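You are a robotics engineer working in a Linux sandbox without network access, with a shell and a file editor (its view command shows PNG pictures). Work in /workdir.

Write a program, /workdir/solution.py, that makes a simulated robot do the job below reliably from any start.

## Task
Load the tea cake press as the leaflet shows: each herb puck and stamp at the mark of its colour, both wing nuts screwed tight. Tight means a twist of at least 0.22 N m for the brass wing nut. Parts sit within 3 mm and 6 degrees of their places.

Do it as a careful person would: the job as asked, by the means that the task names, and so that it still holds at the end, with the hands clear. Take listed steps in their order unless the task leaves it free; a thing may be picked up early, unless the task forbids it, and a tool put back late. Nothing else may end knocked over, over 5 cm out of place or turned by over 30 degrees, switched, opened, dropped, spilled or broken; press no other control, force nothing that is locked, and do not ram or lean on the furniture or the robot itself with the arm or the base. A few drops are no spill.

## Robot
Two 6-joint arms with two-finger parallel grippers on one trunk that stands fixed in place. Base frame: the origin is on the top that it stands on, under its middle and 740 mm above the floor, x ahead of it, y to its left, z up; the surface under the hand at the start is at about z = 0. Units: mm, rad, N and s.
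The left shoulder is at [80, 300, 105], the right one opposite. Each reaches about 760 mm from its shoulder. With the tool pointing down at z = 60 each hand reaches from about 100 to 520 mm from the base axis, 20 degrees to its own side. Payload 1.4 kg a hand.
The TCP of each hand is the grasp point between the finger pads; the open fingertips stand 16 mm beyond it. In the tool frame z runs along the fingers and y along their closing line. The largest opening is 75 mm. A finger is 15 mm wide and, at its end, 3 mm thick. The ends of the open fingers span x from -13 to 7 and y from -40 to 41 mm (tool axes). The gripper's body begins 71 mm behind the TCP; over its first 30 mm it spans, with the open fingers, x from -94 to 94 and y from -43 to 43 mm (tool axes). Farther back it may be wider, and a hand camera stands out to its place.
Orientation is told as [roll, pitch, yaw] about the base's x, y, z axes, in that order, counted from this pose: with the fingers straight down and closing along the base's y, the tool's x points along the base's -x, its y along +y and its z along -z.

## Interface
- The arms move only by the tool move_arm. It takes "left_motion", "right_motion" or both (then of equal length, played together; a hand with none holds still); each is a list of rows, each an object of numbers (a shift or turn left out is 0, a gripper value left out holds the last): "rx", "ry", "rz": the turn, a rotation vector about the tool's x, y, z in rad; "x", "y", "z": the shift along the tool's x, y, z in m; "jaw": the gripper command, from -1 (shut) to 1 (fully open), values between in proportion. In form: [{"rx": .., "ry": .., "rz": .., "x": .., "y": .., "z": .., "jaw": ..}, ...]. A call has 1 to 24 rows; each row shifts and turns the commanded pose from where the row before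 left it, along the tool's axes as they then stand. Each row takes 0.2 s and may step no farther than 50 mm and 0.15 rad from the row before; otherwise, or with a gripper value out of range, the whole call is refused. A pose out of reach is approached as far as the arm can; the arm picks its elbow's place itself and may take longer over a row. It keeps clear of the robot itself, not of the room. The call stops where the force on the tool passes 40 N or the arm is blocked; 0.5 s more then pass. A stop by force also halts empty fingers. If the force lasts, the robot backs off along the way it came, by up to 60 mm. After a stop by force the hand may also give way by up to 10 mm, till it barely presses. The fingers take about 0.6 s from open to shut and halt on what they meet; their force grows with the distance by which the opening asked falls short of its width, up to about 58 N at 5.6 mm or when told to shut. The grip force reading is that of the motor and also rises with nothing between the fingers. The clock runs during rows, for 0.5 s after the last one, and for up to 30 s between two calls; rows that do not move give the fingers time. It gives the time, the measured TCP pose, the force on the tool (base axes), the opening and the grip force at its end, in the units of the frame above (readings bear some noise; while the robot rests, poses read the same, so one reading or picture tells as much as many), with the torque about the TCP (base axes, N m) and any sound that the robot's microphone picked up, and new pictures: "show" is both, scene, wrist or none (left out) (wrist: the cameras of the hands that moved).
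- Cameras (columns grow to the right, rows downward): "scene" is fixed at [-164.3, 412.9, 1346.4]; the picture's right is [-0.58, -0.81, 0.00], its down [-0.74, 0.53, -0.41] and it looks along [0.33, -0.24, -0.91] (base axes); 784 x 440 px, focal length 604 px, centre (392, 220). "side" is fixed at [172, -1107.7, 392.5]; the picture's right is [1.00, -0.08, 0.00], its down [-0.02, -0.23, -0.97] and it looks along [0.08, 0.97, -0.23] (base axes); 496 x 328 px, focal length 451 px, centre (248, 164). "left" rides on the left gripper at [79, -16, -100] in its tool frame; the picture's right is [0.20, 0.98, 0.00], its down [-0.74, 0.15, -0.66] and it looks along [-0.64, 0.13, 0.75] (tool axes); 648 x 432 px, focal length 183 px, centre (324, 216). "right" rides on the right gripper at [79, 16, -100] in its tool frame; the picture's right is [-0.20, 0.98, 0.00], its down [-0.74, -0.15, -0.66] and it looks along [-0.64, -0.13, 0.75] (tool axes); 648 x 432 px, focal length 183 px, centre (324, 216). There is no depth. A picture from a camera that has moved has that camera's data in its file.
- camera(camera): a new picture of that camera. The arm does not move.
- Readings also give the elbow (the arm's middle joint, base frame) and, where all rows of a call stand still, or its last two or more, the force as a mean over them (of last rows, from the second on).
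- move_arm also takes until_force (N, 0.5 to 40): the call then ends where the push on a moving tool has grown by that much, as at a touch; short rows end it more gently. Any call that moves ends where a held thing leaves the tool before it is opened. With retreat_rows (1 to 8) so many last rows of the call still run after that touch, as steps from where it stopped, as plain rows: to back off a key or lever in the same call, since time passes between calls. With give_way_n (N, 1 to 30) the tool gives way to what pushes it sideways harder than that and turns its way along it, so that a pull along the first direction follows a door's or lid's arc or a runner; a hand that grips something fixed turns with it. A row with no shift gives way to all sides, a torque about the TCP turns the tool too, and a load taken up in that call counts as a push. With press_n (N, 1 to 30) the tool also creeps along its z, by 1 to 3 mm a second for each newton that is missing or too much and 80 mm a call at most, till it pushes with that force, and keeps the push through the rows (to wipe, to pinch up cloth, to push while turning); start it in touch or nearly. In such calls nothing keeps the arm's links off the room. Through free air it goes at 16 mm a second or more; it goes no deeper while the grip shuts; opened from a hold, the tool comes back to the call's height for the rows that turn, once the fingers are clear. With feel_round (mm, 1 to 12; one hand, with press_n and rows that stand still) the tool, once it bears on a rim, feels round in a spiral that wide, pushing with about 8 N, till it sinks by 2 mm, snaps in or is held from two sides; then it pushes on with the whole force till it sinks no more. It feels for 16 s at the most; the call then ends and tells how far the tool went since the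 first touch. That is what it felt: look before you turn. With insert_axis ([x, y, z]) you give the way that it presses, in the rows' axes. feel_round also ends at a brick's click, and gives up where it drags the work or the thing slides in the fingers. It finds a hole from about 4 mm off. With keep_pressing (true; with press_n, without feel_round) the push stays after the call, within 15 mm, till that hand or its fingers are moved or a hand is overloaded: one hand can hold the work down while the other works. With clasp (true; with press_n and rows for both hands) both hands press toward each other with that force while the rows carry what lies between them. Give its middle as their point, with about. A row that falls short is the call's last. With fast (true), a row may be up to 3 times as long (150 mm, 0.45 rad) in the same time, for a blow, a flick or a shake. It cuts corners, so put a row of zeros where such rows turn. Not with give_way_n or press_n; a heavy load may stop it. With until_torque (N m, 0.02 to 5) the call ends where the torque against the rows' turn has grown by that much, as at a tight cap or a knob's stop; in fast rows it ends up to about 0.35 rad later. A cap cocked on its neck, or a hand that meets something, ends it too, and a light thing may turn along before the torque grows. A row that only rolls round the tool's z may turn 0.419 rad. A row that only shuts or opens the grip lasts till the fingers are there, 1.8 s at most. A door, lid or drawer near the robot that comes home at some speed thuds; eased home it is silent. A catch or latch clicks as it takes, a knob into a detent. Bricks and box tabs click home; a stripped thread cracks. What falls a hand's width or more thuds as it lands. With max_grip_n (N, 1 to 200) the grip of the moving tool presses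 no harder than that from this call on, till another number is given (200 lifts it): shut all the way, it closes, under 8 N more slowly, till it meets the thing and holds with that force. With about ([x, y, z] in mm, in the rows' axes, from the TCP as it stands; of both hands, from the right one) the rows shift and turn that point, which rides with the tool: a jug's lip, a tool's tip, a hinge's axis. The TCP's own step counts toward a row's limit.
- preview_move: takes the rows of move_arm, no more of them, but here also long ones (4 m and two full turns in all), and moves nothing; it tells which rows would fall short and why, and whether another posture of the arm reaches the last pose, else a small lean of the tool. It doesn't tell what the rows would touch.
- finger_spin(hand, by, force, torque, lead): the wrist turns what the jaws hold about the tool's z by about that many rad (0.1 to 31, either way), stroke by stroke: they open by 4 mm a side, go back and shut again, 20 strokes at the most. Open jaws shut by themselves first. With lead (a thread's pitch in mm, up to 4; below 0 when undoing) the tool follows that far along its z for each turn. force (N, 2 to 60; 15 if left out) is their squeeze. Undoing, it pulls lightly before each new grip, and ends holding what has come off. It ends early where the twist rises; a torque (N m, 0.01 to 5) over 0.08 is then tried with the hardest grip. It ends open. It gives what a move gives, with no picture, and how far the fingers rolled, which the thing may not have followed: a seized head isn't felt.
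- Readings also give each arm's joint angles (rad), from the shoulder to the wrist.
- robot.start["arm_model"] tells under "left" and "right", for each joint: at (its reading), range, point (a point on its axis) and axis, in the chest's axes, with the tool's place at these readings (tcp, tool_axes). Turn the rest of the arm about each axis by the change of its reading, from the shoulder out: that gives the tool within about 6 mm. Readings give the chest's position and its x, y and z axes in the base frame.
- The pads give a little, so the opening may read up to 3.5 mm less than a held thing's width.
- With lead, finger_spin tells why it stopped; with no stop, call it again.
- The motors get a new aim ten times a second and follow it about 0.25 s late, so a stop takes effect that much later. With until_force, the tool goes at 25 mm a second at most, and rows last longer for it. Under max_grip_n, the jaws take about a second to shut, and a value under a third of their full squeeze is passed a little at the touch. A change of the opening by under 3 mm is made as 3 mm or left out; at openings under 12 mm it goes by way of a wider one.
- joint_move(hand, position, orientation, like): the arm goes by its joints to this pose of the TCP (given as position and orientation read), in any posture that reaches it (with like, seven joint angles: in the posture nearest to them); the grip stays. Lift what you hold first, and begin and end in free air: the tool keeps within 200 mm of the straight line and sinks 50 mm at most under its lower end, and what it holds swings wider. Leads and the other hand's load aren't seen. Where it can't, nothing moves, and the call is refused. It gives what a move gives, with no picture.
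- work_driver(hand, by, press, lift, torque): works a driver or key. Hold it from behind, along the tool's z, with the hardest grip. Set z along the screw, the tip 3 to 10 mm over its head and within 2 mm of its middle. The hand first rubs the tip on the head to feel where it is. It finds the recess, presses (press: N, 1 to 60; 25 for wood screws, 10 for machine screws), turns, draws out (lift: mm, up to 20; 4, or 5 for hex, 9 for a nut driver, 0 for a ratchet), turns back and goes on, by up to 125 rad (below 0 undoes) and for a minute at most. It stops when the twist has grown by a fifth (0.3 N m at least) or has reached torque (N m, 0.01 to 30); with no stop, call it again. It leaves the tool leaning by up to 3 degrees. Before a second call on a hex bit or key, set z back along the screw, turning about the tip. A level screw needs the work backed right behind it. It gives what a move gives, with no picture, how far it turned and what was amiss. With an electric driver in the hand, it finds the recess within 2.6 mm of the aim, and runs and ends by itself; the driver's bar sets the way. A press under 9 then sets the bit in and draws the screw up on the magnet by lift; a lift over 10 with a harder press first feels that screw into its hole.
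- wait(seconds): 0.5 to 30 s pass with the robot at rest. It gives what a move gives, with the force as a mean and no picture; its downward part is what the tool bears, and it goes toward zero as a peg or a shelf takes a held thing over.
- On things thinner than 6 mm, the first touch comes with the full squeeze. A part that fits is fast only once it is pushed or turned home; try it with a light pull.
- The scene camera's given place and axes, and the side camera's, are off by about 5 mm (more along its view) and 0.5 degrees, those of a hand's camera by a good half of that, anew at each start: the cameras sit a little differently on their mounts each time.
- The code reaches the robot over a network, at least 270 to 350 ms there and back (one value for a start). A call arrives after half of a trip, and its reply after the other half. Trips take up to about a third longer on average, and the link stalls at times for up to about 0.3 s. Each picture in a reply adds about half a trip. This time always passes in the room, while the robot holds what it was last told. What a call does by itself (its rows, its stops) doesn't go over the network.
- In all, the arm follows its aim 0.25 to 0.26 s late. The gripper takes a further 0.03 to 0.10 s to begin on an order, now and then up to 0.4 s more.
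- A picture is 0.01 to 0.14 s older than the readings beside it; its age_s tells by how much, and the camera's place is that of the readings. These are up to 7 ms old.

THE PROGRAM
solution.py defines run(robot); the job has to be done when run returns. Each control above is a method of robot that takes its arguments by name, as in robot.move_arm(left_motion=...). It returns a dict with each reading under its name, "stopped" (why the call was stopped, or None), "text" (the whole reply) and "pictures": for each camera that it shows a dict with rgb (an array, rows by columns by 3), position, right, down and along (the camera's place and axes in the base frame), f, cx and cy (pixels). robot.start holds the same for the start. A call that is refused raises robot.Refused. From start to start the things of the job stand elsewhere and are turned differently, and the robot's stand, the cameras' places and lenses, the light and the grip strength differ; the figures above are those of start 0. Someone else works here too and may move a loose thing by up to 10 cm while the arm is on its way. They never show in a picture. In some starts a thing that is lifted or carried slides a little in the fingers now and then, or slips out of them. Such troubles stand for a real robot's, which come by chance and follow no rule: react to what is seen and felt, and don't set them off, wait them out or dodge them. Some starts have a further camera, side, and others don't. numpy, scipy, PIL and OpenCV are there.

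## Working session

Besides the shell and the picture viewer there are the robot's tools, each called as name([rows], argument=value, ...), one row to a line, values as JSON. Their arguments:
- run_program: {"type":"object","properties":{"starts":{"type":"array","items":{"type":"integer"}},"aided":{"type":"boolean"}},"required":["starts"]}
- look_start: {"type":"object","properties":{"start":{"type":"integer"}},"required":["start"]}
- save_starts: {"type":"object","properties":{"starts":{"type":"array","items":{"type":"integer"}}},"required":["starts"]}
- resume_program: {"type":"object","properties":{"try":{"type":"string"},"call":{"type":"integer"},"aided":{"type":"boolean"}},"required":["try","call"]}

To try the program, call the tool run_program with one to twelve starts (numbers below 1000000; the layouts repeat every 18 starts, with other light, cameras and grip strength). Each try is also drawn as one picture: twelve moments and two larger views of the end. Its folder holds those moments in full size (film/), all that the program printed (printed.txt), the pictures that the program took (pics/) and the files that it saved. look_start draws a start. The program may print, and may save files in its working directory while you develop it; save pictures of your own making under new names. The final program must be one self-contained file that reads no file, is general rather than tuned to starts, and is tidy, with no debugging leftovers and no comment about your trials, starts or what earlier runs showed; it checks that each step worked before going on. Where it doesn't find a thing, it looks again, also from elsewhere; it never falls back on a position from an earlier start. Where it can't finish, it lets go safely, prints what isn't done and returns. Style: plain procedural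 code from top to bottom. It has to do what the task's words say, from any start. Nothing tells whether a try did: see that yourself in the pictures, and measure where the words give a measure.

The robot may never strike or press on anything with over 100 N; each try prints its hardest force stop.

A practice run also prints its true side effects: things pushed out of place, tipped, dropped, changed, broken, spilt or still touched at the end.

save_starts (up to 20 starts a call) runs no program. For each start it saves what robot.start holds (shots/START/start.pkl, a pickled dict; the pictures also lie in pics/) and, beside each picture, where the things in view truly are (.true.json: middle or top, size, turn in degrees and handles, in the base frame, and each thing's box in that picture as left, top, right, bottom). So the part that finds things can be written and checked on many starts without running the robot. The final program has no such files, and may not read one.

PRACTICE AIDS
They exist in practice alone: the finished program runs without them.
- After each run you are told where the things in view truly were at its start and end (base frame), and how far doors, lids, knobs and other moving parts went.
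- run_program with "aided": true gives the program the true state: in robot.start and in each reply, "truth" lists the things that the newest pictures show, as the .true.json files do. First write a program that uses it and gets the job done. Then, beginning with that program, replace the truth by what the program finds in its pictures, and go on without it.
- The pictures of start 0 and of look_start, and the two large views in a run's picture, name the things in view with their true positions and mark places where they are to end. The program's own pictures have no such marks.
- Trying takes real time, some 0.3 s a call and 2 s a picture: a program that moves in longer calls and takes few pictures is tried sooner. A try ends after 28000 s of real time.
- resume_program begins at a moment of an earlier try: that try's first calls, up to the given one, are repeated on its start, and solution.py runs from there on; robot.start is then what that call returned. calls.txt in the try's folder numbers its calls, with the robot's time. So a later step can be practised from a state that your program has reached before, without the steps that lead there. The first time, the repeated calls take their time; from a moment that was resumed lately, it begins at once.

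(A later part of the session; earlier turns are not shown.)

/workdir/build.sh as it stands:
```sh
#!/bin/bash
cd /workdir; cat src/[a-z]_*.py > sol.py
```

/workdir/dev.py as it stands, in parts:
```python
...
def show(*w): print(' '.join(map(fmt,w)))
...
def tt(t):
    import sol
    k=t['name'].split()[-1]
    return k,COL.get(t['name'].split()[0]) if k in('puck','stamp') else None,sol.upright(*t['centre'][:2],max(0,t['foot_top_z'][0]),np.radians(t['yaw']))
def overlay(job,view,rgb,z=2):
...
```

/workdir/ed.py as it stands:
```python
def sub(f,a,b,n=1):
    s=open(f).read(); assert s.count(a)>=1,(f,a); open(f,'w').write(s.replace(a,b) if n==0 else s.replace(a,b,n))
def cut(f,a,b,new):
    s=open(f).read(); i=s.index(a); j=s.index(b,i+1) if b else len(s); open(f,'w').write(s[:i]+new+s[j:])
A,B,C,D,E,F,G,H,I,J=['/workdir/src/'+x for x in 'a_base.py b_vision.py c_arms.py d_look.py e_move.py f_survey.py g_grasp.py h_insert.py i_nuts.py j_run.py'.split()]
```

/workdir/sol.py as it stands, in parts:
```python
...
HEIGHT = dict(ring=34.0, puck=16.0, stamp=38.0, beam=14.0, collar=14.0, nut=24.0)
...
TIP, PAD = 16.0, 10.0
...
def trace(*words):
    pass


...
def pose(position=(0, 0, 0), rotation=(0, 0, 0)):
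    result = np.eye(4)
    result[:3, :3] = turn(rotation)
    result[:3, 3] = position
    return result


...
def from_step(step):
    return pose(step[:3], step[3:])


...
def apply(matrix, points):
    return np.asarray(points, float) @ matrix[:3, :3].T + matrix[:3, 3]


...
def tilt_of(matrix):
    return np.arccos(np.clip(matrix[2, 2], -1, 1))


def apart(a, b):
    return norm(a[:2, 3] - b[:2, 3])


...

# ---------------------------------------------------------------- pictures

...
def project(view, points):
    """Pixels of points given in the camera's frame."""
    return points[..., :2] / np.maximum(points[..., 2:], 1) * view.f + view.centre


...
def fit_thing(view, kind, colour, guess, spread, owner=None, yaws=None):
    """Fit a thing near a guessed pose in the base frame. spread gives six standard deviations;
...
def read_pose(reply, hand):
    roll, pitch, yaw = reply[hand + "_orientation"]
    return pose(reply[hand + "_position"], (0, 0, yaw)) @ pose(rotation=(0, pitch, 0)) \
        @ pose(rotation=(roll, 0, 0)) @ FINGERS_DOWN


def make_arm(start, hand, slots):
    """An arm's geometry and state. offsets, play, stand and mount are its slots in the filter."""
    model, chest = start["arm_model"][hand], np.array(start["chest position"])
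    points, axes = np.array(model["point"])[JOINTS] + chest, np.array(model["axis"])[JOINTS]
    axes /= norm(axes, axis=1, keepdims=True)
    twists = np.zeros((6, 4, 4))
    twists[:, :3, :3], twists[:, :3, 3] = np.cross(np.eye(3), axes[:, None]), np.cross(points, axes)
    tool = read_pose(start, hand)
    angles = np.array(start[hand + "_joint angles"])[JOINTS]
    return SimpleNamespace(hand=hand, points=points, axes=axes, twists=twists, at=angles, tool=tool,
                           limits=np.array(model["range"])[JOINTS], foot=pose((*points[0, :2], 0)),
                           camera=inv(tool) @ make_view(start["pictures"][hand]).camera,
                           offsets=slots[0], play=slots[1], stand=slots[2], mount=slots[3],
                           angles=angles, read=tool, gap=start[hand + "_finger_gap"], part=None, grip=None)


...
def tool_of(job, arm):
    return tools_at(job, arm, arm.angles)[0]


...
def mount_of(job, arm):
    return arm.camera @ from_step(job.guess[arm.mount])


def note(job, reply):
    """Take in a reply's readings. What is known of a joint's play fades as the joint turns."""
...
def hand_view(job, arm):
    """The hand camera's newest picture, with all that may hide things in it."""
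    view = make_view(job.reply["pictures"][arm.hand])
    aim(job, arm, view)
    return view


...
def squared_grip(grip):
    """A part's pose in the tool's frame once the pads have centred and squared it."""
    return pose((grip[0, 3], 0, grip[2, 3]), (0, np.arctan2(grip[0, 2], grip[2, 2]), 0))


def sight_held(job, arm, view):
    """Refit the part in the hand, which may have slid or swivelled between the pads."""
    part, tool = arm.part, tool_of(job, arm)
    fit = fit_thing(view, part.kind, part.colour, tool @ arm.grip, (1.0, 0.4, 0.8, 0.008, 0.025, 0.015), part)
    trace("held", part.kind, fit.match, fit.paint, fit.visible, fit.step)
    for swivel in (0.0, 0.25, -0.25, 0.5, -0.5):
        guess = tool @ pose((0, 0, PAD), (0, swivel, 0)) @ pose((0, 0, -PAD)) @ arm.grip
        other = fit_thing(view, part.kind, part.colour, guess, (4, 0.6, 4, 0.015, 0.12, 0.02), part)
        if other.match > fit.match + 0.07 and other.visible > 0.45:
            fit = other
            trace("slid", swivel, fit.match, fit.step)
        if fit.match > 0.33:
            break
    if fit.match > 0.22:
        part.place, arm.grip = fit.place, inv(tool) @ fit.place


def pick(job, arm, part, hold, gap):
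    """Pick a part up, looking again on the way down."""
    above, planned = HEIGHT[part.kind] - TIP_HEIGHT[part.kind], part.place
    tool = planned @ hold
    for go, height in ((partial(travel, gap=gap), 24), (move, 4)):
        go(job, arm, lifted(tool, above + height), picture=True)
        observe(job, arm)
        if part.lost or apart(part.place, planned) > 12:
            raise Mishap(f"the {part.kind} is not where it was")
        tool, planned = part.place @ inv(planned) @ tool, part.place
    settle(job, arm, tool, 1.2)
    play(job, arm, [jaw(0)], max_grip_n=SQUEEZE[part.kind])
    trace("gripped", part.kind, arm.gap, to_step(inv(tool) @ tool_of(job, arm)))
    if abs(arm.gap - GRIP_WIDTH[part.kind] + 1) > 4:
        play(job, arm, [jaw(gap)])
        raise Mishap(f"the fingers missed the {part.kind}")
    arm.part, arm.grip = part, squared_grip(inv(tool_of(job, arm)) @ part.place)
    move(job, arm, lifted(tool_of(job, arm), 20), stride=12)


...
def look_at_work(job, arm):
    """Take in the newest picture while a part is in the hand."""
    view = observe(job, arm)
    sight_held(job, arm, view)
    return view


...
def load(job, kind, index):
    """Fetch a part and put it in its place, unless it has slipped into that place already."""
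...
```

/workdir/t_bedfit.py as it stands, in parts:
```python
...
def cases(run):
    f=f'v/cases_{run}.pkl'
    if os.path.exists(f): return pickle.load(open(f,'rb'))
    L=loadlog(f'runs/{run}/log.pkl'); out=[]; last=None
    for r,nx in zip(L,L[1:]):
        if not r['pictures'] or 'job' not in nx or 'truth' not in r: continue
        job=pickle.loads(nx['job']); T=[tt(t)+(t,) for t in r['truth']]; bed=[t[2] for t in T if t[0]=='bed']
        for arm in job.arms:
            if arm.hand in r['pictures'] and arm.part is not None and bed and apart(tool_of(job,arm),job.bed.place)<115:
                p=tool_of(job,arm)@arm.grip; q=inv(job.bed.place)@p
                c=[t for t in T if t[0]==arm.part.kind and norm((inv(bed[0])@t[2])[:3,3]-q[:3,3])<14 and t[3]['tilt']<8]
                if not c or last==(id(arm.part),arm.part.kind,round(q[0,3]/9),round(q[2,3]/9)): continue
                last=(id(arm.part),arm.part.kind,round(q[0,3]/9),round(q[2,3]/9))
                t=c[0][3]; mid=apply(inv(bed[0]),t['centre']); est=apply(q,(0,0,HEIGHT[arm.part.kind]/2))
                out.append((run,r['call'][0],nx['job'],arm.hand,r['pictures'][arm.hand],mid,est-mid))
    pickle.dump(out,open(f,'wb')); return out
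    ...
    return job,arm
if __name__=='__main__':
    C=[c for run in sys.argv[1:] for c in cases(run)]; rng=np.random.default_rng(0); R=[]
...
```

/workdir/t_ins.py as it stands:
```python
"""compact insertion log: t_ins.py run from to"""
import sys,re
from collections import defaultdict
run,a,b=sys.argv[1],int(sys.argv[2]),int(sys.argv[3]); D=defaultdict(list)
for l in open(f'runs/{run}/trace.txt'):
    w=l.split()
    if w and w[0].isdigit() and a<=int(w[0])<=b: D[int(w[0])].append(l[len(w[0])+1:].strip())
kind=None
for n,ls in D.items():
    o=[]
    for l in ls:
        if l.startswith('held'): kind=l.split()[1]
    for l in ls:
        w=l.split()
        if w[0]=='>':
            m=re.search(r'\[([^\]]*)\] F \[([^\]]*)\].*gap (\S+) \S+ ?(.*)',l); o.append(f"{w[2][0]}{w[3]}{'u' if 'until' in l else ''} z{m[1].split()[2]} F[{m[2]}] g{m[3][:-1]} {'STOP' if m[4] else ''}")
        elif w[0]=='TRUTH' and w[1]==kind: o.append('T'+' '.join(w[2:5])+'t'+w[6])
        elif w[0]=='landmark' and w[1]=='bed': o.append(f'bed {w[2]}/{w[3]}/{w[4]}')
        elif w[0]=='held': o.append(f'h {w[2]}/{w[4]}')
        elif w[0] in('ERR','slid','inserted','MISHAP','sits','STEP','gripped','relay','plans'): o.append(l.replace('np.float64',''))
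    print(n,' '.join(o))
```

```bash
cd /workdir; python t_ins.py 017_start24 135 150; echo;python t_ins.py 017_start24 160 176;  echo;python t_ins.py 017_start24 200 208; echo; python t_ins.py 017_start27 160 170
```

```text
135 l12 z169.4 F[0.5 0.8 0.1] g34.7 
136 r17 z42.3 F[-0.6 -1.0 0.6] g20.4  bed 0.64/0.29/17.26 h 0.45/0.56
137 r3 z26.9 F[-2.0 -3.0 1.9] g20.4 
138 r1 z26.6 F[-2.2 -1.1 -0.1] g34.4 
139 r2 z54.9 F[-0.2 -0.3 -0.9] g34.4 
140 r15 z172.4 F[0.1 -0.6 0.7] g34.4 
141 l19 z69.5 F[-0.9 0.6 1.1] g39.5  bed 0.61/0.36/34.38
142 l2 z44.5 F[-0.9 -0.1 0.4] g39.5  bed 0.50/0.29/10.75
143 l1 z30.4 F[-0.8 -0.7 0.1] g39.5 
144 l1 z29.4 F[-0.1 1.5 0.2] g20.4  gripped collar 20.40 [-0.0 -0.2 1.1 | -0.2 0.2 -0.0]
145 l2 z47.8 F[-0.4 0.7 -0.7] g20.4 
146 l15 z153.2 F[2.0 -0.8 0.0] g20.4  T[-105.0 -4.0 134.0]t1 bed 0.70/0.52/15.17 h 0.31/0.57 ERR [-4.2 2.9 42.5 | 0.6 0.8 -0.0]
147 l2 z140.3 F[1.5 -0.6 0.6] g20.4  T[-101.8 -0.9 121.0]t1 bed 0.69/0.51/7.13 h 0.29/0.59 slid 0.50 0.37 [0.2 0.0 4.7 | -0.0 6.9 0.0] ERR [-2.2 0.5 35.1 | 0.3 35.7 0.2]
148 l7 z135.8 F[2.4 -0.4 0.2] g20.4  T[-101.5 -3.1 109.0]t36 bed 0.68/0.20/6.08 h 0.42/0.56 ERR [-2.6 -0.3 28.4 | -0.2 0.5 0.4]
149 l2 z135.5 F[0.4 1.6 1.4] g20.4  T[-101.5 -3.1 108.0]t36 bed 0.66/0.20/2.18 h 0.38/0.56 ERR [-2.7 -0.4 28.3 | -0.3 0.4 0.4]
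150 l5u z132.4 F[-2.1 1.1 0.8] g20.2 STOP T[-101.5 -3.1 106.0]t37 bed 0.65/0.20/0.67 h 0.44/0.56 ERR [-2.5 -0.1 25.7 | -0.2 -0.0 0.6] inserted 2.50 25.74

160 l5u z131.2 F[-0.2 1.1 2.2] g20.2 STOP T[-102.5 -2.8 107.0]t22 bed 0.68/0.20/2.15 h 0.22/0.56 slid 0.00 0.30 [0.1 -0.0 0.0 | 0.7 0.5 -0.0] slid -0.25 0.39 [-0.2 0.1 -0.2 | 0.4 13.3 0.0] ERR [0.9 0.2 22.9 | 0.3 -0.4 -0.1] inserted 0.93 22.92
161 l2 z136.1 F[-0.8 0.5 -1.6] g20.2  T[-102.5 -2.8 111.0]t21 bed 0.64/0.20/0.45 h 0.39/0.54 ERR [0.5 0.2 27.6 | 0.3 0.5 -0.1]
162 l5u z131.1 F[-2.8 2.1 0.2] g20.2 STOP T[-102.5 -2.8 107.0]t22 bed 0.67/0.20/0.48 h 0.24/0.54 slid -0.50 0.40 [-2.3 0.1 -3.2 | -0.4 6.6 -0.0] ERR [2.8 0.3 20.1 | -0.4 -21.8 -0.1] inserted 2.82 20.11 MISHAP the collar did not go in
163 l16 z31.0 F[0.0 1.2 2.6] g20.2  bed 0.47/0.30/9.75 h 0.33/0.60
164 l3 z20.8 F[-1.7 -1.1 8.2] g20.2 
165 l1 z21.2 F[-1.8 -1.3 0.8] g34.2 
166 l2 z48.3 F[0.1 -0.5 -2.2] g34.2  plans [(2.2), (inf)]
167 l8 z57.9 F[0.8 0.5 1.1] g40.3  bed 0.71/0.30/7.87
168 l2 z33.9 F[0.2 0.3 0.9] g40.3  bed 0.66/0.27/1.82
169 l1 z19.6 F[0.2 -0.3 1.0] g40.3 
170 l1 z19.3 F[0.2 -1.0 -0.2] g20.4  gripped collar 20.40 [0.4 0.2 0.3 | -0.2 -0.1 -0.0]
171 l2 z38.6 F[-0.2 0.8 -1.2] g20.4 
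172 l13 z152.1 F[1.2 -0.2 0.5] g20.4  T[-103.4 -2.5 132.0]t1 bed 0.69/0.37/18.24 h 0.33/0.57 slid 0.50 0.49 [0.2 0.0 4.9 | -0.1 5.7 0.0] ERR [-2.7 1.8 47.0 | 0.2 35.1 0.3]
173 l7 z140.4 F[-3.2 4.1 9.0] g20.4  T[-100.3 -2.5 114.0]t35 bed 0.63/0.16/2.02 h 0.29/0.56 slid -0.50 0.58 [1.9 -0.2 -5.6 | 0.3 -7.1 -0.0] ERR [4.8 -1.3 30.3 | -0.2 -36.5 0.0]
174 l7 z138.8 F[-1.1 1.5 -1.4] g20.4  T[-101.8 -0.9 119.0]t1 bed 0.65/0.37/13.37 h 0.26/0.56 slid 0.50 0.35 [0.8 -0.0 5.4 | -0.1 5.8 0.0] ERR [0.1 -0.5 32.4 | 0.6 34.7 -0.1]
175 l7u z126.7 F[-3.4 1.7 -2.0] g20.4 STOP T[-101.8 -0.9 105.0]t7 bed 0.65/0.27/3.37 h 0.53/0.53 ERR [1.0 -0.2 18.3 | -0.3 17.9 0.2] inserted 1.02 18.25
176 l5 z131.5 F[5.1 -5.4 -6.1] g20.4  T[-101.6 -1.3 105.0]t20 bed 0.58/0.18/14.91 h 0.45/0.54 ERR [0.1 -0.4 21.9 | 0.4 2.5 -0.1]

200 l7 z140.0 F[-1.4 0.6 -1.3] g20.2  T[-101.5 1.8 121.0]t0 bed 0.67/0.53/15.35 h 0.29/0.57 slid 0.50 0.40 [0.3 0.0 4.6 | 0.1 6.7 -0.0] ERR [1.2 -0.4 35.6 | 0.3 35.3 -0.5]
201 l7 z139.4 F[-0.4 6.0 11.4] g20.4  T[-101.0 -2.6 114.0]t36 bed 0.64/0.20/4.49 h 0.57/0.54 ERR [-1.7 -1.1 34.3 | -0.1 -0.2 0.0]
202 l2 z137.2 F[-5.3 10.6 16.5] g20.4  T[-101.9 -2.3 114.0]t35 bed 0.65/0.19/5.63 h 0.55/0.56 ERR [-0.4 -0.3 33.5 | -0.1 -0.5 0.1]
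203 l7u z137.2 F[-5.6 4.9 7.9] g20.4 STOP T[-100.9 0.5 116.0]t20 bed 0.64/0.19/2.35 h 0.33/0.56 ERR [3.1 -0.4 31.9 | 0.1 -1.1 -0.1] inserted 3.11 31.88
204 l2 z137.3 F[-3.1 2.8 6.6] g20.4  T[-101.8 0.9 116.0]t20 bed 0.66/0.19/2.62 h 0.30/0.56 slid -0.50 0.49 [-2.8 0.0 -2.4 | -0.4 10.3 0.0] ERR [3.8 -0.3 29.4 | -0.3 -19.2 -0.4]
205 l5 z134.3 F[-1.7 0.7 -0.1] g20.4  T[-101.2 -0.4 117.0]t0 bed 0.63/0.39/6.47 h 0.35/0.59 ERR [-0.7 -0.4 25.4 | -0.0 0.2 -0.2]
206 l5u z109.8 F[-0.5 0.3 8.5] g20.4  T[-102.2 -0.1 93.0]t0 bed 0.46/0.43/9.40 h 0.00/0.00 ERR [0.7 0.6 0.5 | 0.0 -0.0 0.2] inserted 0.92 0.47
207 l1 z112.6 F[0.6 -0.1 2.6] g29.4  T[-102.2 -0.1 91.0]t0
208 l3 z146.4 F[-0.4 0.5 -0.1] g29.4  T[-102.2 -0.1 92.0]t0 bed 0.64/0.35/7.31 sits collar 0.52 0.35 [-0.2 0.4 0.1 | -0.1 0.0 -0.0] STEP placing collar 2 477.30 plans [(2.0), (2.1)]

160 l2 z52.7 F[-0.7 1.3 -2.0] g20.7 
161 l17 z160.6 F[1.2 -0.4 0.8] g20.7  T[-103.4 -1.0 137.0]t0 bed 0.72/0.42/11.08 h 0.37/0.59 ERR [-1.5 1.6 46.3 | 0.9 0.3 -0.0]
162 l2 z146.1 F[0.7 -0.1 0.3] g20.7  T[-102.0 2.3 123.0]t1 bed 0.70/0.40/1.88 h 0.29/0.59 ERR [1.2 -0.0 32.1 | -0.1 -0.5 -0.1]
163 l2 z143.7 F[2.4 -1.1 1.1] g20.7  T[-100.8 1.5 120.0]t1 bed 0.66/0.40/1.71 h 0.34/0.59 ERR [0.3 -1.4 29.4 | -0.4 -0.6 -0.1]
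164 l2 z145.1 F[1.4 -0.9 0.8] g20.7  T[-102.6 0.2 121.0]t0 bed 0.68/0.39/3.61 h 0.31/0.59 slid 0.50 0.44 [0.3 0.0 5.1 | -0.0 12.4 0.0] ERR [-1.6 1.2 36.3 | 0.2 41.3 0.2]
165 l9u z132.0 F[-2.3 1.8 -0.2] g20.4 STOP T[-101.6 0.4 106.0]t11 bed 0.74/0.29/10.30 h 0.44/0.56 ERR [-1.2 0.0 21.4 | 0.2 24.4 0.6] inserted 1.20 21.41
166 l5 z131.1 F[1.9 -6.5 -6.1] g20.4  T[-102.2 -1.8 106.0]t18 bed 0.67/0.18/8.26 h 0.52/0.57 slid 0.00 0.59 [0.1 0.0 -2.0 | -0.3 2.3 0.0] ERR [-0.5 -0.1 20.2 | -0.6 3.9 -0.5]
167 l4u z129.7 F[-2.7 0.5 1.6] g20.4 STOP T[-102.2 -1.8 106.0]t19 bed 0.75/0.16/4.59 h 0.64/0.56 ERR [1.4 0.1 20.3 | -0.5 0.2 0.3] inserted 1.37 20.33
168 l2 z137.3 F[0.1 -0.8 -1.5] g20.4  T[-102.1 -2.8 113.0]t19 bed 0.72/0.16/3.32 h 0.65/0.56 ERR [-0.7 0.5 27.5 | 0.5 0.4 -0.0]
169 l2 z140.7 F[-1.5 0.0 -1.1] g20.4  T[-102.4 -0.8 117.0]t19 bed 0.74/0.17/2.25 h 0.63/0.56 ERR [0.7 0.5 31.5 | -0.1 -0.2 -0.3]
170 l2 z139.5 F[0.5 -0.6 1.2] g20.4  T[-102.2 -1.8 116.0]t19 bed 0.73/0.16/1.48 h 0.63/0.56 ERR [0.2 -0.0 30.3 | 0.4 -0.1 -0.2]
```

```bash
cd /workdir; cat > t_crop.py <<'EOF'
"""t_crop.py run:call ... ; crops with the overlay as believed BEFORE the picture (b) or after (default)"""
import sys,pickle,cv2,sol
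from sol import *
from dev import *
tiles=[]; logs={}
for a in sys.argv[1:]:
    run,n,*f=a.split(':'); n=int(n)
    if run not in logs: logs[run]={r['call'][0]:r for r in pickle.load(open(f'runs/{run}/log.pkl','rb'))}
    by=logs[run]; r=dict(by[n]); r['pictures']={k:dict(q,rgb=cv2.imdecode(q['rgb'],1)) for k,q in r['pictures'].items()}
    job=pickle.loads(by[n if 'b' in f else n+1]['job']); job.reply=r
    if 'b' in f: note(job,r)
    arm=[a for a in job.arms if a.hand in r['pictures']][0]
    v=hand_view(job,arm); rgb=r['pictures'][arm.hand]['rgb']; z=5
    im=np.uint8(np.clip((rgb/255)**0.75*300,0,255))
    im=overlay(job,v,im,z) if 'n' not in f else cv2.resize(im[:,:,::-1],None,fx=z,fy=z,interpolation=cv2.INTER_CUBIC)
    c=project(v,apply(inv(mount_of(job,arm)),[[0,0,16]]))[0]*z
    x,y=int(c[0]),int(c[1]); t=im[max(y-190,0):y+170,x-180:x+180].copy()
    t=cv2.resize(t,(360,360)); cv2.putText(t,a[-9:],(5,20),0,.6,(0,255,255),2); tiles.append(t)
while len(tiles)%4: tiles.append(tiles[0]*0)
cv2.imwrite('v/a.png',np.vstack([np.hstack(tiles[i:i+4]) for i in range(0,len(tiles),4)]))
EOF
python t_crop.py 017_start24:146 017_start24:147:b 017_start24:172:b 017_start27:164:b 017_start20:54 017_start20:55:b 017_start20:55 017_start27:53:b
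```

```text
(no output)
```

View /workdir/v/a.png

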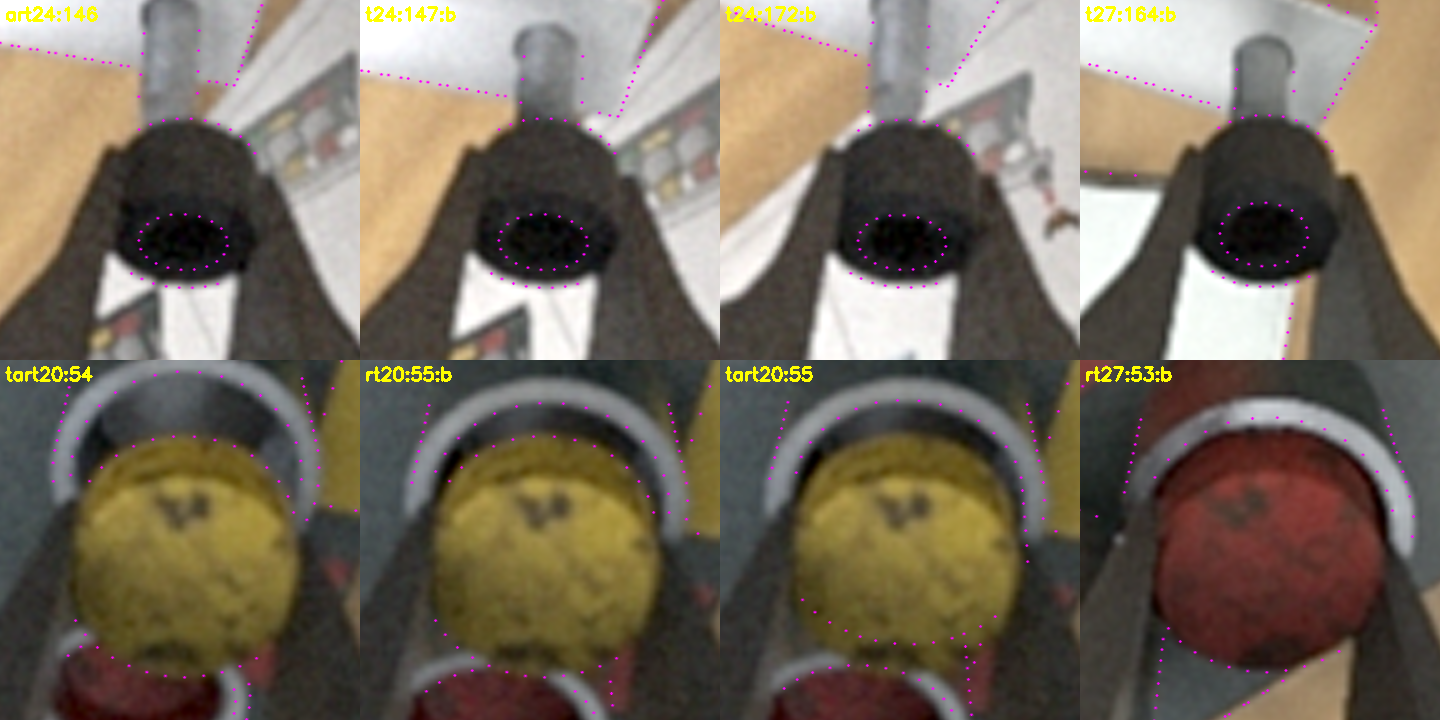

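```bash
cd /workdir; cat > t_first.py <<'EOF'
"""first hover of each carry"""
import sys,re,glob
for run in sys.argv[1:]:
    L=open(f'runs/{run}/trace.txt').read().split('\n'); fresh=False; out=[]
    for i,l in enumerate(L):
        w=l.split()
        if len(w)<3: continue
        if w[1]=='gripped': fresh=True
        if w[1]=='held' and fresh:
            fresh=False
            T=[x.split() for x in L[max(0,i-12):i] if x.startswith(w[0]+' TRUTH '+w[2])]
            st=' '.join(w[6:]).strip('[]').split()
            out.append(f"{w[0]}{w[2][:3]} m{w[3][1:]} d({st[0]},{st[2]},{st[5]})"+(f"t{T[-1][7]}" if T else ''))
    print(run,'; '.join(out))
EOF
python t_first.py 017_start20 017_start21 017_start24 017_start27; for s in 20 24 27; do grep "inserted" runs/017_start$s/trace.txt | awk '{printf "%s:%s/%s ",$1,$3,$4}'; echo; done
```

```text
017_start20 10rin m.56 d(0.2,0.6,-0.5)t1; 20rin m.60 d(0.8,0.6,-0.7)t1; 33rin m.56 d(-0.6,0.2,0.4)t1; 43puc m.56 d(0.4,0.3,-0.1)t2; 54puc m.58 d(0.1,-0.3,-0.1)t3; 92puc m.44 d(0.2,0.3,-0.1)t1; 107puc m.55 d(-0.0,-0.6,-0.0)t2; 121sta m.46 d(2.0,0.6,-0.2)t3; 134sta m.65 d(0.6,-0.4,1.4)t5; 149sta m.44 d(-0.2,-0.0,-0.4)t2; 161bea m.71 d(-0.5,-2.0,-1.4)t1; 173col m.45 d(1.0,0.6,-0.1)t1; 186col m.41 d(1.8,1.7,-0.7)t4; 196nut m.31 d(0.5,0.4,-0.1)t1; 275nut m.33 d(-0.2,-0.4,0.1); 286nut m.38 d(-0.5,-0.1,-1.2)t1
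017_start21 10rin m.65 d(0.0,0.2,0.1)t0; 21rin m.72 d(0.2,0.2,0.2)t0; 33rin m.76 d(-0.2,0.5,-0.2)t1; 45puc m.57 d(0.2,-0.6,0.5)t1; 56puc m.54 d(0.5,-0.3,0.1)t1
017_start24 12rin m.47 d(-0.1,-1.1,0.7)t0; 26rin m.47 d(0.2,-0.1,-0.0)t0; 38rin m.56 d(-0.4,-0.9,-0.4)t0; 49puc m.51 d(-0.1,-0.3,-0.2)t0; 60puc m.61 d(0.1,-0.7,0.4)t1; 72puc m.34 d(0.1,-0.4,0.1)t1; 85sta m.54 d(1.6,1.0,-1.1)t3; 96sta m.68 d(-0.2,-0.6,2.0)t1; 110sta m.59 d(-0.4,0.2,-0.9)t2; 123bea m.62 d(-0.1,-2.0,-1.6)t1; 136col m.45 d(-0.6,1.0,-0.9); 146col m.31 d(-0.3,-0.1,-0.3)t1; 172col m.33 d(-0.0,-0.1,-0.1)t1; 195col m.32 d(-0.0,0.2,-0.3)t1; 216col m.36 d(-0.1,1.1,-0.4)t0; 227nut m.29 d(-0.2,0.2,0.2)t1; 313nut m.59 d(-0.4,0.1,0.5); 324nut m.36 d(-0.2,0.5,0.4)t1
017_start27 12rin m.65 d(-0.0,0.4,-0.2)t1; 26rin m.26 d(0.2,0.2,-0.2)t1; 37rin m.63 d(0.4,-0.1,-0.3)t1; 50puc m.64 d(-0.2,-0.3,-0.2)t1; 67puc m.71 d(-0.1,-0.9,0.6)t1; 79puc m.60 d(1.0,0.3,0.1)t3; 90puc m.54 d(0.6,-0.4,0.5)t1; 104sta m.58 d(0.3,1.3,4.4)t3; 118sta m.58 d(0.3,-0.1,-0.3)t4; 132sta m.59 d(0.6,-0.3,-0.5)t2; 146bea m.77 d(-1.2,-0.2,-0.5)t3; 161col m.37 d(0.2,0.7,-0.3)t0; 187col m.35 d(0.0,0.6,-0.4)t0; 198col m.45 d(0.1,0.6,-0.5)t1; 209nut m.49 d(-0.4,0.1,0.7); 221nut m.36 d(-0.6,0.3,-0.5)t1; 291nut m.50 d(0.2,0.5,-0.3)t1
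12:1.26/-0.15 24:0.35/0.31 35:0.51/0.22 46:0.46/0.29 58:9.05/7.81 62:10.10/11.39 66:2.26/13.57 70:6.67/3.73 74:7.34/9.26 78:7.43/8.31 95:7.93/-0.52 99:1.05/-0.47 111:0.33/-1.44 125:0.65/-1.18 138:1.05/-0.86 151:0.39/-1.19 165:2.73/-0.59 176:1.25/0.17 188:0.77/-0.83 200:1.56/1.24 289:1.28/0.97 
16:0.49/0.25 28:0.06/0.14 40:0.28/-0.20 51:2.01/1.85 63:1.02/-1.12 74:0.40/-1.79 87:0.70/-0.44 100:0.65/-1.59 114:0.14/-0.40 127:0.44/0.49 150:2.50/25.74 154:1.07/21.06 156:0.31/22.60 158:0.62/23.22 160:0.93/22.92 162:2.82/20.11 175:1.02/18.25 177:1.28/23.22 179:0.96/23.48 181:0.97/23.68 183:1.10/23.82 185:1.15/24.01 199:0.50/22.88 203:3.11/31.88 206:0.92/0.47 219:0.91/-0.11 230:1.04/1.37 326:1.42/-2.07 
16:0.55/0.17 28:0.54/0.03 40:0.73/0.37 53:7.41/7.82 70:0.33/-2.08 81:1.35/2.95 94:0.52/-0.67 108:0.68/-0.98 122:1.22/0.14 134:0.43/-0.75 149:0.70/37.47 153:2.35/-1.85 165:1.20/21.41 167:1.37/20.33 171:0.35/21.59 173:0.29/21.61 175:0.17/21.61 177:0.22/21.62 189:0.85/0.58 200:0.94/-2.44 223:0.72/1.01 294:1.05/-0.16 
```

```bash
cd /workdir; grep -c "out of reach" runs/017_start2[047]/trace.txt; cat > t_carry.py <<'EOF'
"""replay of the hover pictures of each carry: error of the held part in the bed's frame against truth"""
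import sys,pickle,glob,os,cv2,sol,time
from sol import *
from dev import *
def cases(run):
    f=f'v/carry_{run}.pkl'
    if os.path.exists(f): return pickle.load(open(f,'rb'))
    L=pickle.load(open(f'runs/{run}/log.pkl','rb')); out=[]; cur=None; bed=None
    for r in L[:-1]:
        T=[tt(t)+(t,) for t in r.get('truth',[])]; bed=([t[2] for t in T if t[0]=='bed']+[bed])[0]
        if 'job' not in r: continue
        job=pickle.loads(r['job']); arms=[a for a in job.arms if a.part is not None]
        if not arms: cur=None; continue
        arm=arms[0]
        if cur is None: cur=dict(run=run,job=r['job'],hand=arm.hand,kind=arm.part.kind,calls=[],open=True); out.append(cur)
        if not cur['open']: continue
        if any('until' in k for k in r['call'][2]): cur['open']=False; continue
        rr={k:v for k,v in r.items() if k not in('job','truth','text')}
        if r['pictures'] and arm.hand+'_position' in r:
            p=np.array(r[arm.hand+'_position']); c=[t for t in T if t[0]==arm.part.kind and norm(np.array(t[3]['centre'])-p+[0,0,14])<30 and t[3]['tilt']<7]
            c.sort(key=lambda t:norm(np.array(t[3]['centre'])-p+[0,0,14]))
            if c and apart(bed,pose(p))<125: rr['true']=apply(inv(bed),c[0][3]['centre']); rr['tilt']=c[0][3]['tilt']
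            else: cur['open']=False; continue
        cur['calls'].append(rr)
    out=[c for c in out if any('true' in r for r in c['calls'])]
    pickle.dump(out,open(f,'wb')); return out
def replay(c,slide=None):
    job=pickle.loads(c['job']); arm=job.arms[c['hand']=='right']; E=[]
    for p in job.parts: p.__dict__.setdefault('turned',0.)
    if slide is not None: arm.grip=pose((0,0,PAD))@from_step(slide)@pose((0,0,-PAD))@arm.grip
    arm.first_grip=arm.grip
    for r in c['calls']:
        r=dict(r,pictures={k:dict(q,rgb=cv2.imdecode(q['rgb'],1)) for k,q in r['pictures'].items()}); note(job,r)
        if 'true' in r:
            look_at_work(job,arm); q=inv(job.bed.place)@tool_of(job,arm)@arm.grip
            E.append(np.r_[apply(q,(0,0,HEIGHT[c['kind']]/2))-r['true'],np.degrees(tilt_of(q))-r['tilt'],r['call'][0]])
            if len(E)==3: break
    return np.array(E)
def report(C,slide=None,verbose=True):
    R={}
    for c in C:
        E=replay(c,slide); R.setdefault(c['kind'],[]).append(E[-1])
        if verbose and norm(E[-1,:2])>2.2: show(c['run'],c['kind'],c['hand'],*E)
    for k in HEIGHT:
        if k in R:
            E=np.array(R[k]); xy=norm(E[:,:2],axis=1); show(k,len(E),'xy med',np.median(xy),'rms',np.sqrt(np.mean(xy**2)),'max',xy.max(),'z',E[:,2].mean(),E[:,2].std(),'tilt',E[:,3].mean(),E[:,3].std())
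if __name__=='__main__':
    C=[c for g in sys.argv[1:] for run in sorted(glob.glob('runs/'+g)) for c in cases(run[5:])]
    report(C)
EOF
cat > e3.py <<'EOF'
from ed import *
cut(G,'def sight_held','def pick(','''def sight_held(job, arm, view):
    """Refit the part in the hand, which may have slid since it was gripped."""
    part, tool = arm.part, tool_of(job, arm)
    fit = fit_thing(view, part.kind, part.colour, tool @ arm.first_grip, (1.0, 0.4, 0.8, 0.008, 0.015, 0.015), part)
    trace("held", part.kind, fit.match, fit.paint, fit.visible, fit.step)
    if fit.match > 0.22 and fit.visible > 0.4:
        part.place, arm.grip = fit.place, inv(tool) @ fit.place


''')
sub(G,'''    arm.part, arm.grip = part, squared_grip(inv(tool_of(job, arm)) @ part.place)
''','''    arm.part, arm.grip = part, squared_grip(inv(tool_of(job, arm)) @ part.place)
    arm.first_grip = arm.grip
''')
sub(C,'part=None, grip=None)','part=None, grip=None,\n                           first_grip=None)')
EOF
python e3.py; ./build.sh; time python t_carry.py '017*'
```

```text
runs/017_start20/trace.txt:1
runs/017_start24/trace.txt:0
runs/017_start27/trace.txt:0
017_start20 puck left [-2.0 -1.1 -1.8 -1.7 43.0] [-2.4 -1.3 -2.1 -0.6 44.0] [-1.9 -1.4 -2.2 -0.7 45.0]
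017_start24 stamp right [-2.4 -0.4 -1.8 1.4 96.0] [-1.7 -0.8 -1.8 -1.8 97.0] [-2.3 -0.6 -2.0 -1.8 98.0]
017_start24 beam left [2.7 0.3 -2.7 0.5 123.0] [2.1 1.6 -0.4 -0.4 124.0] [3.1 1.5 -2.2 1.5 125.0]
017_start24 collar right [-1.4 3.3 -1.1 -0.5 136.0]
017_start24 collar left [-0.8 2.1 -1.2 0.9 216.0] [-0.2 1.6 -1.3 0.3 217.0] [-0.1 2.3 -1.6 -0.7 218.0]
017_start27 beam left [3.1 0.2 -4.0 -1.7 146.0] [3.8 0.5 -3.4 -2.9 147.0] [3.7 0.8 -3.1 -2.8 148.0]
ring 12 xy med 0.67 rms 0.74 max 1.40 z 0.16 0.40 tilt 0.13 0.29
puck 13 xy med 1.11 rms 1.24 max 2.37 z -2.06 0.61 tilt -0.73 1.30
stamp 9 xy med 1.35 rms 1.47 max 2.37 z -1.28 0.39 tilt -0.49 2.78
beam 3 xy med 3.47 rms 3.07 max 3.76 z -1.75 1.29 tilt -0.40 1.79
collar 10 xy med 0.92 rms 1.65 max 3.61 z 0.62 1.02 tilt -0.57 0.72
nut 6 xy med 0.89 rms 1.15 max 2.18 z -0.37 0.95 tilt -0.46 0.76
real	0m27.489s
user	0m41.140s
sys	0m0.607s
```

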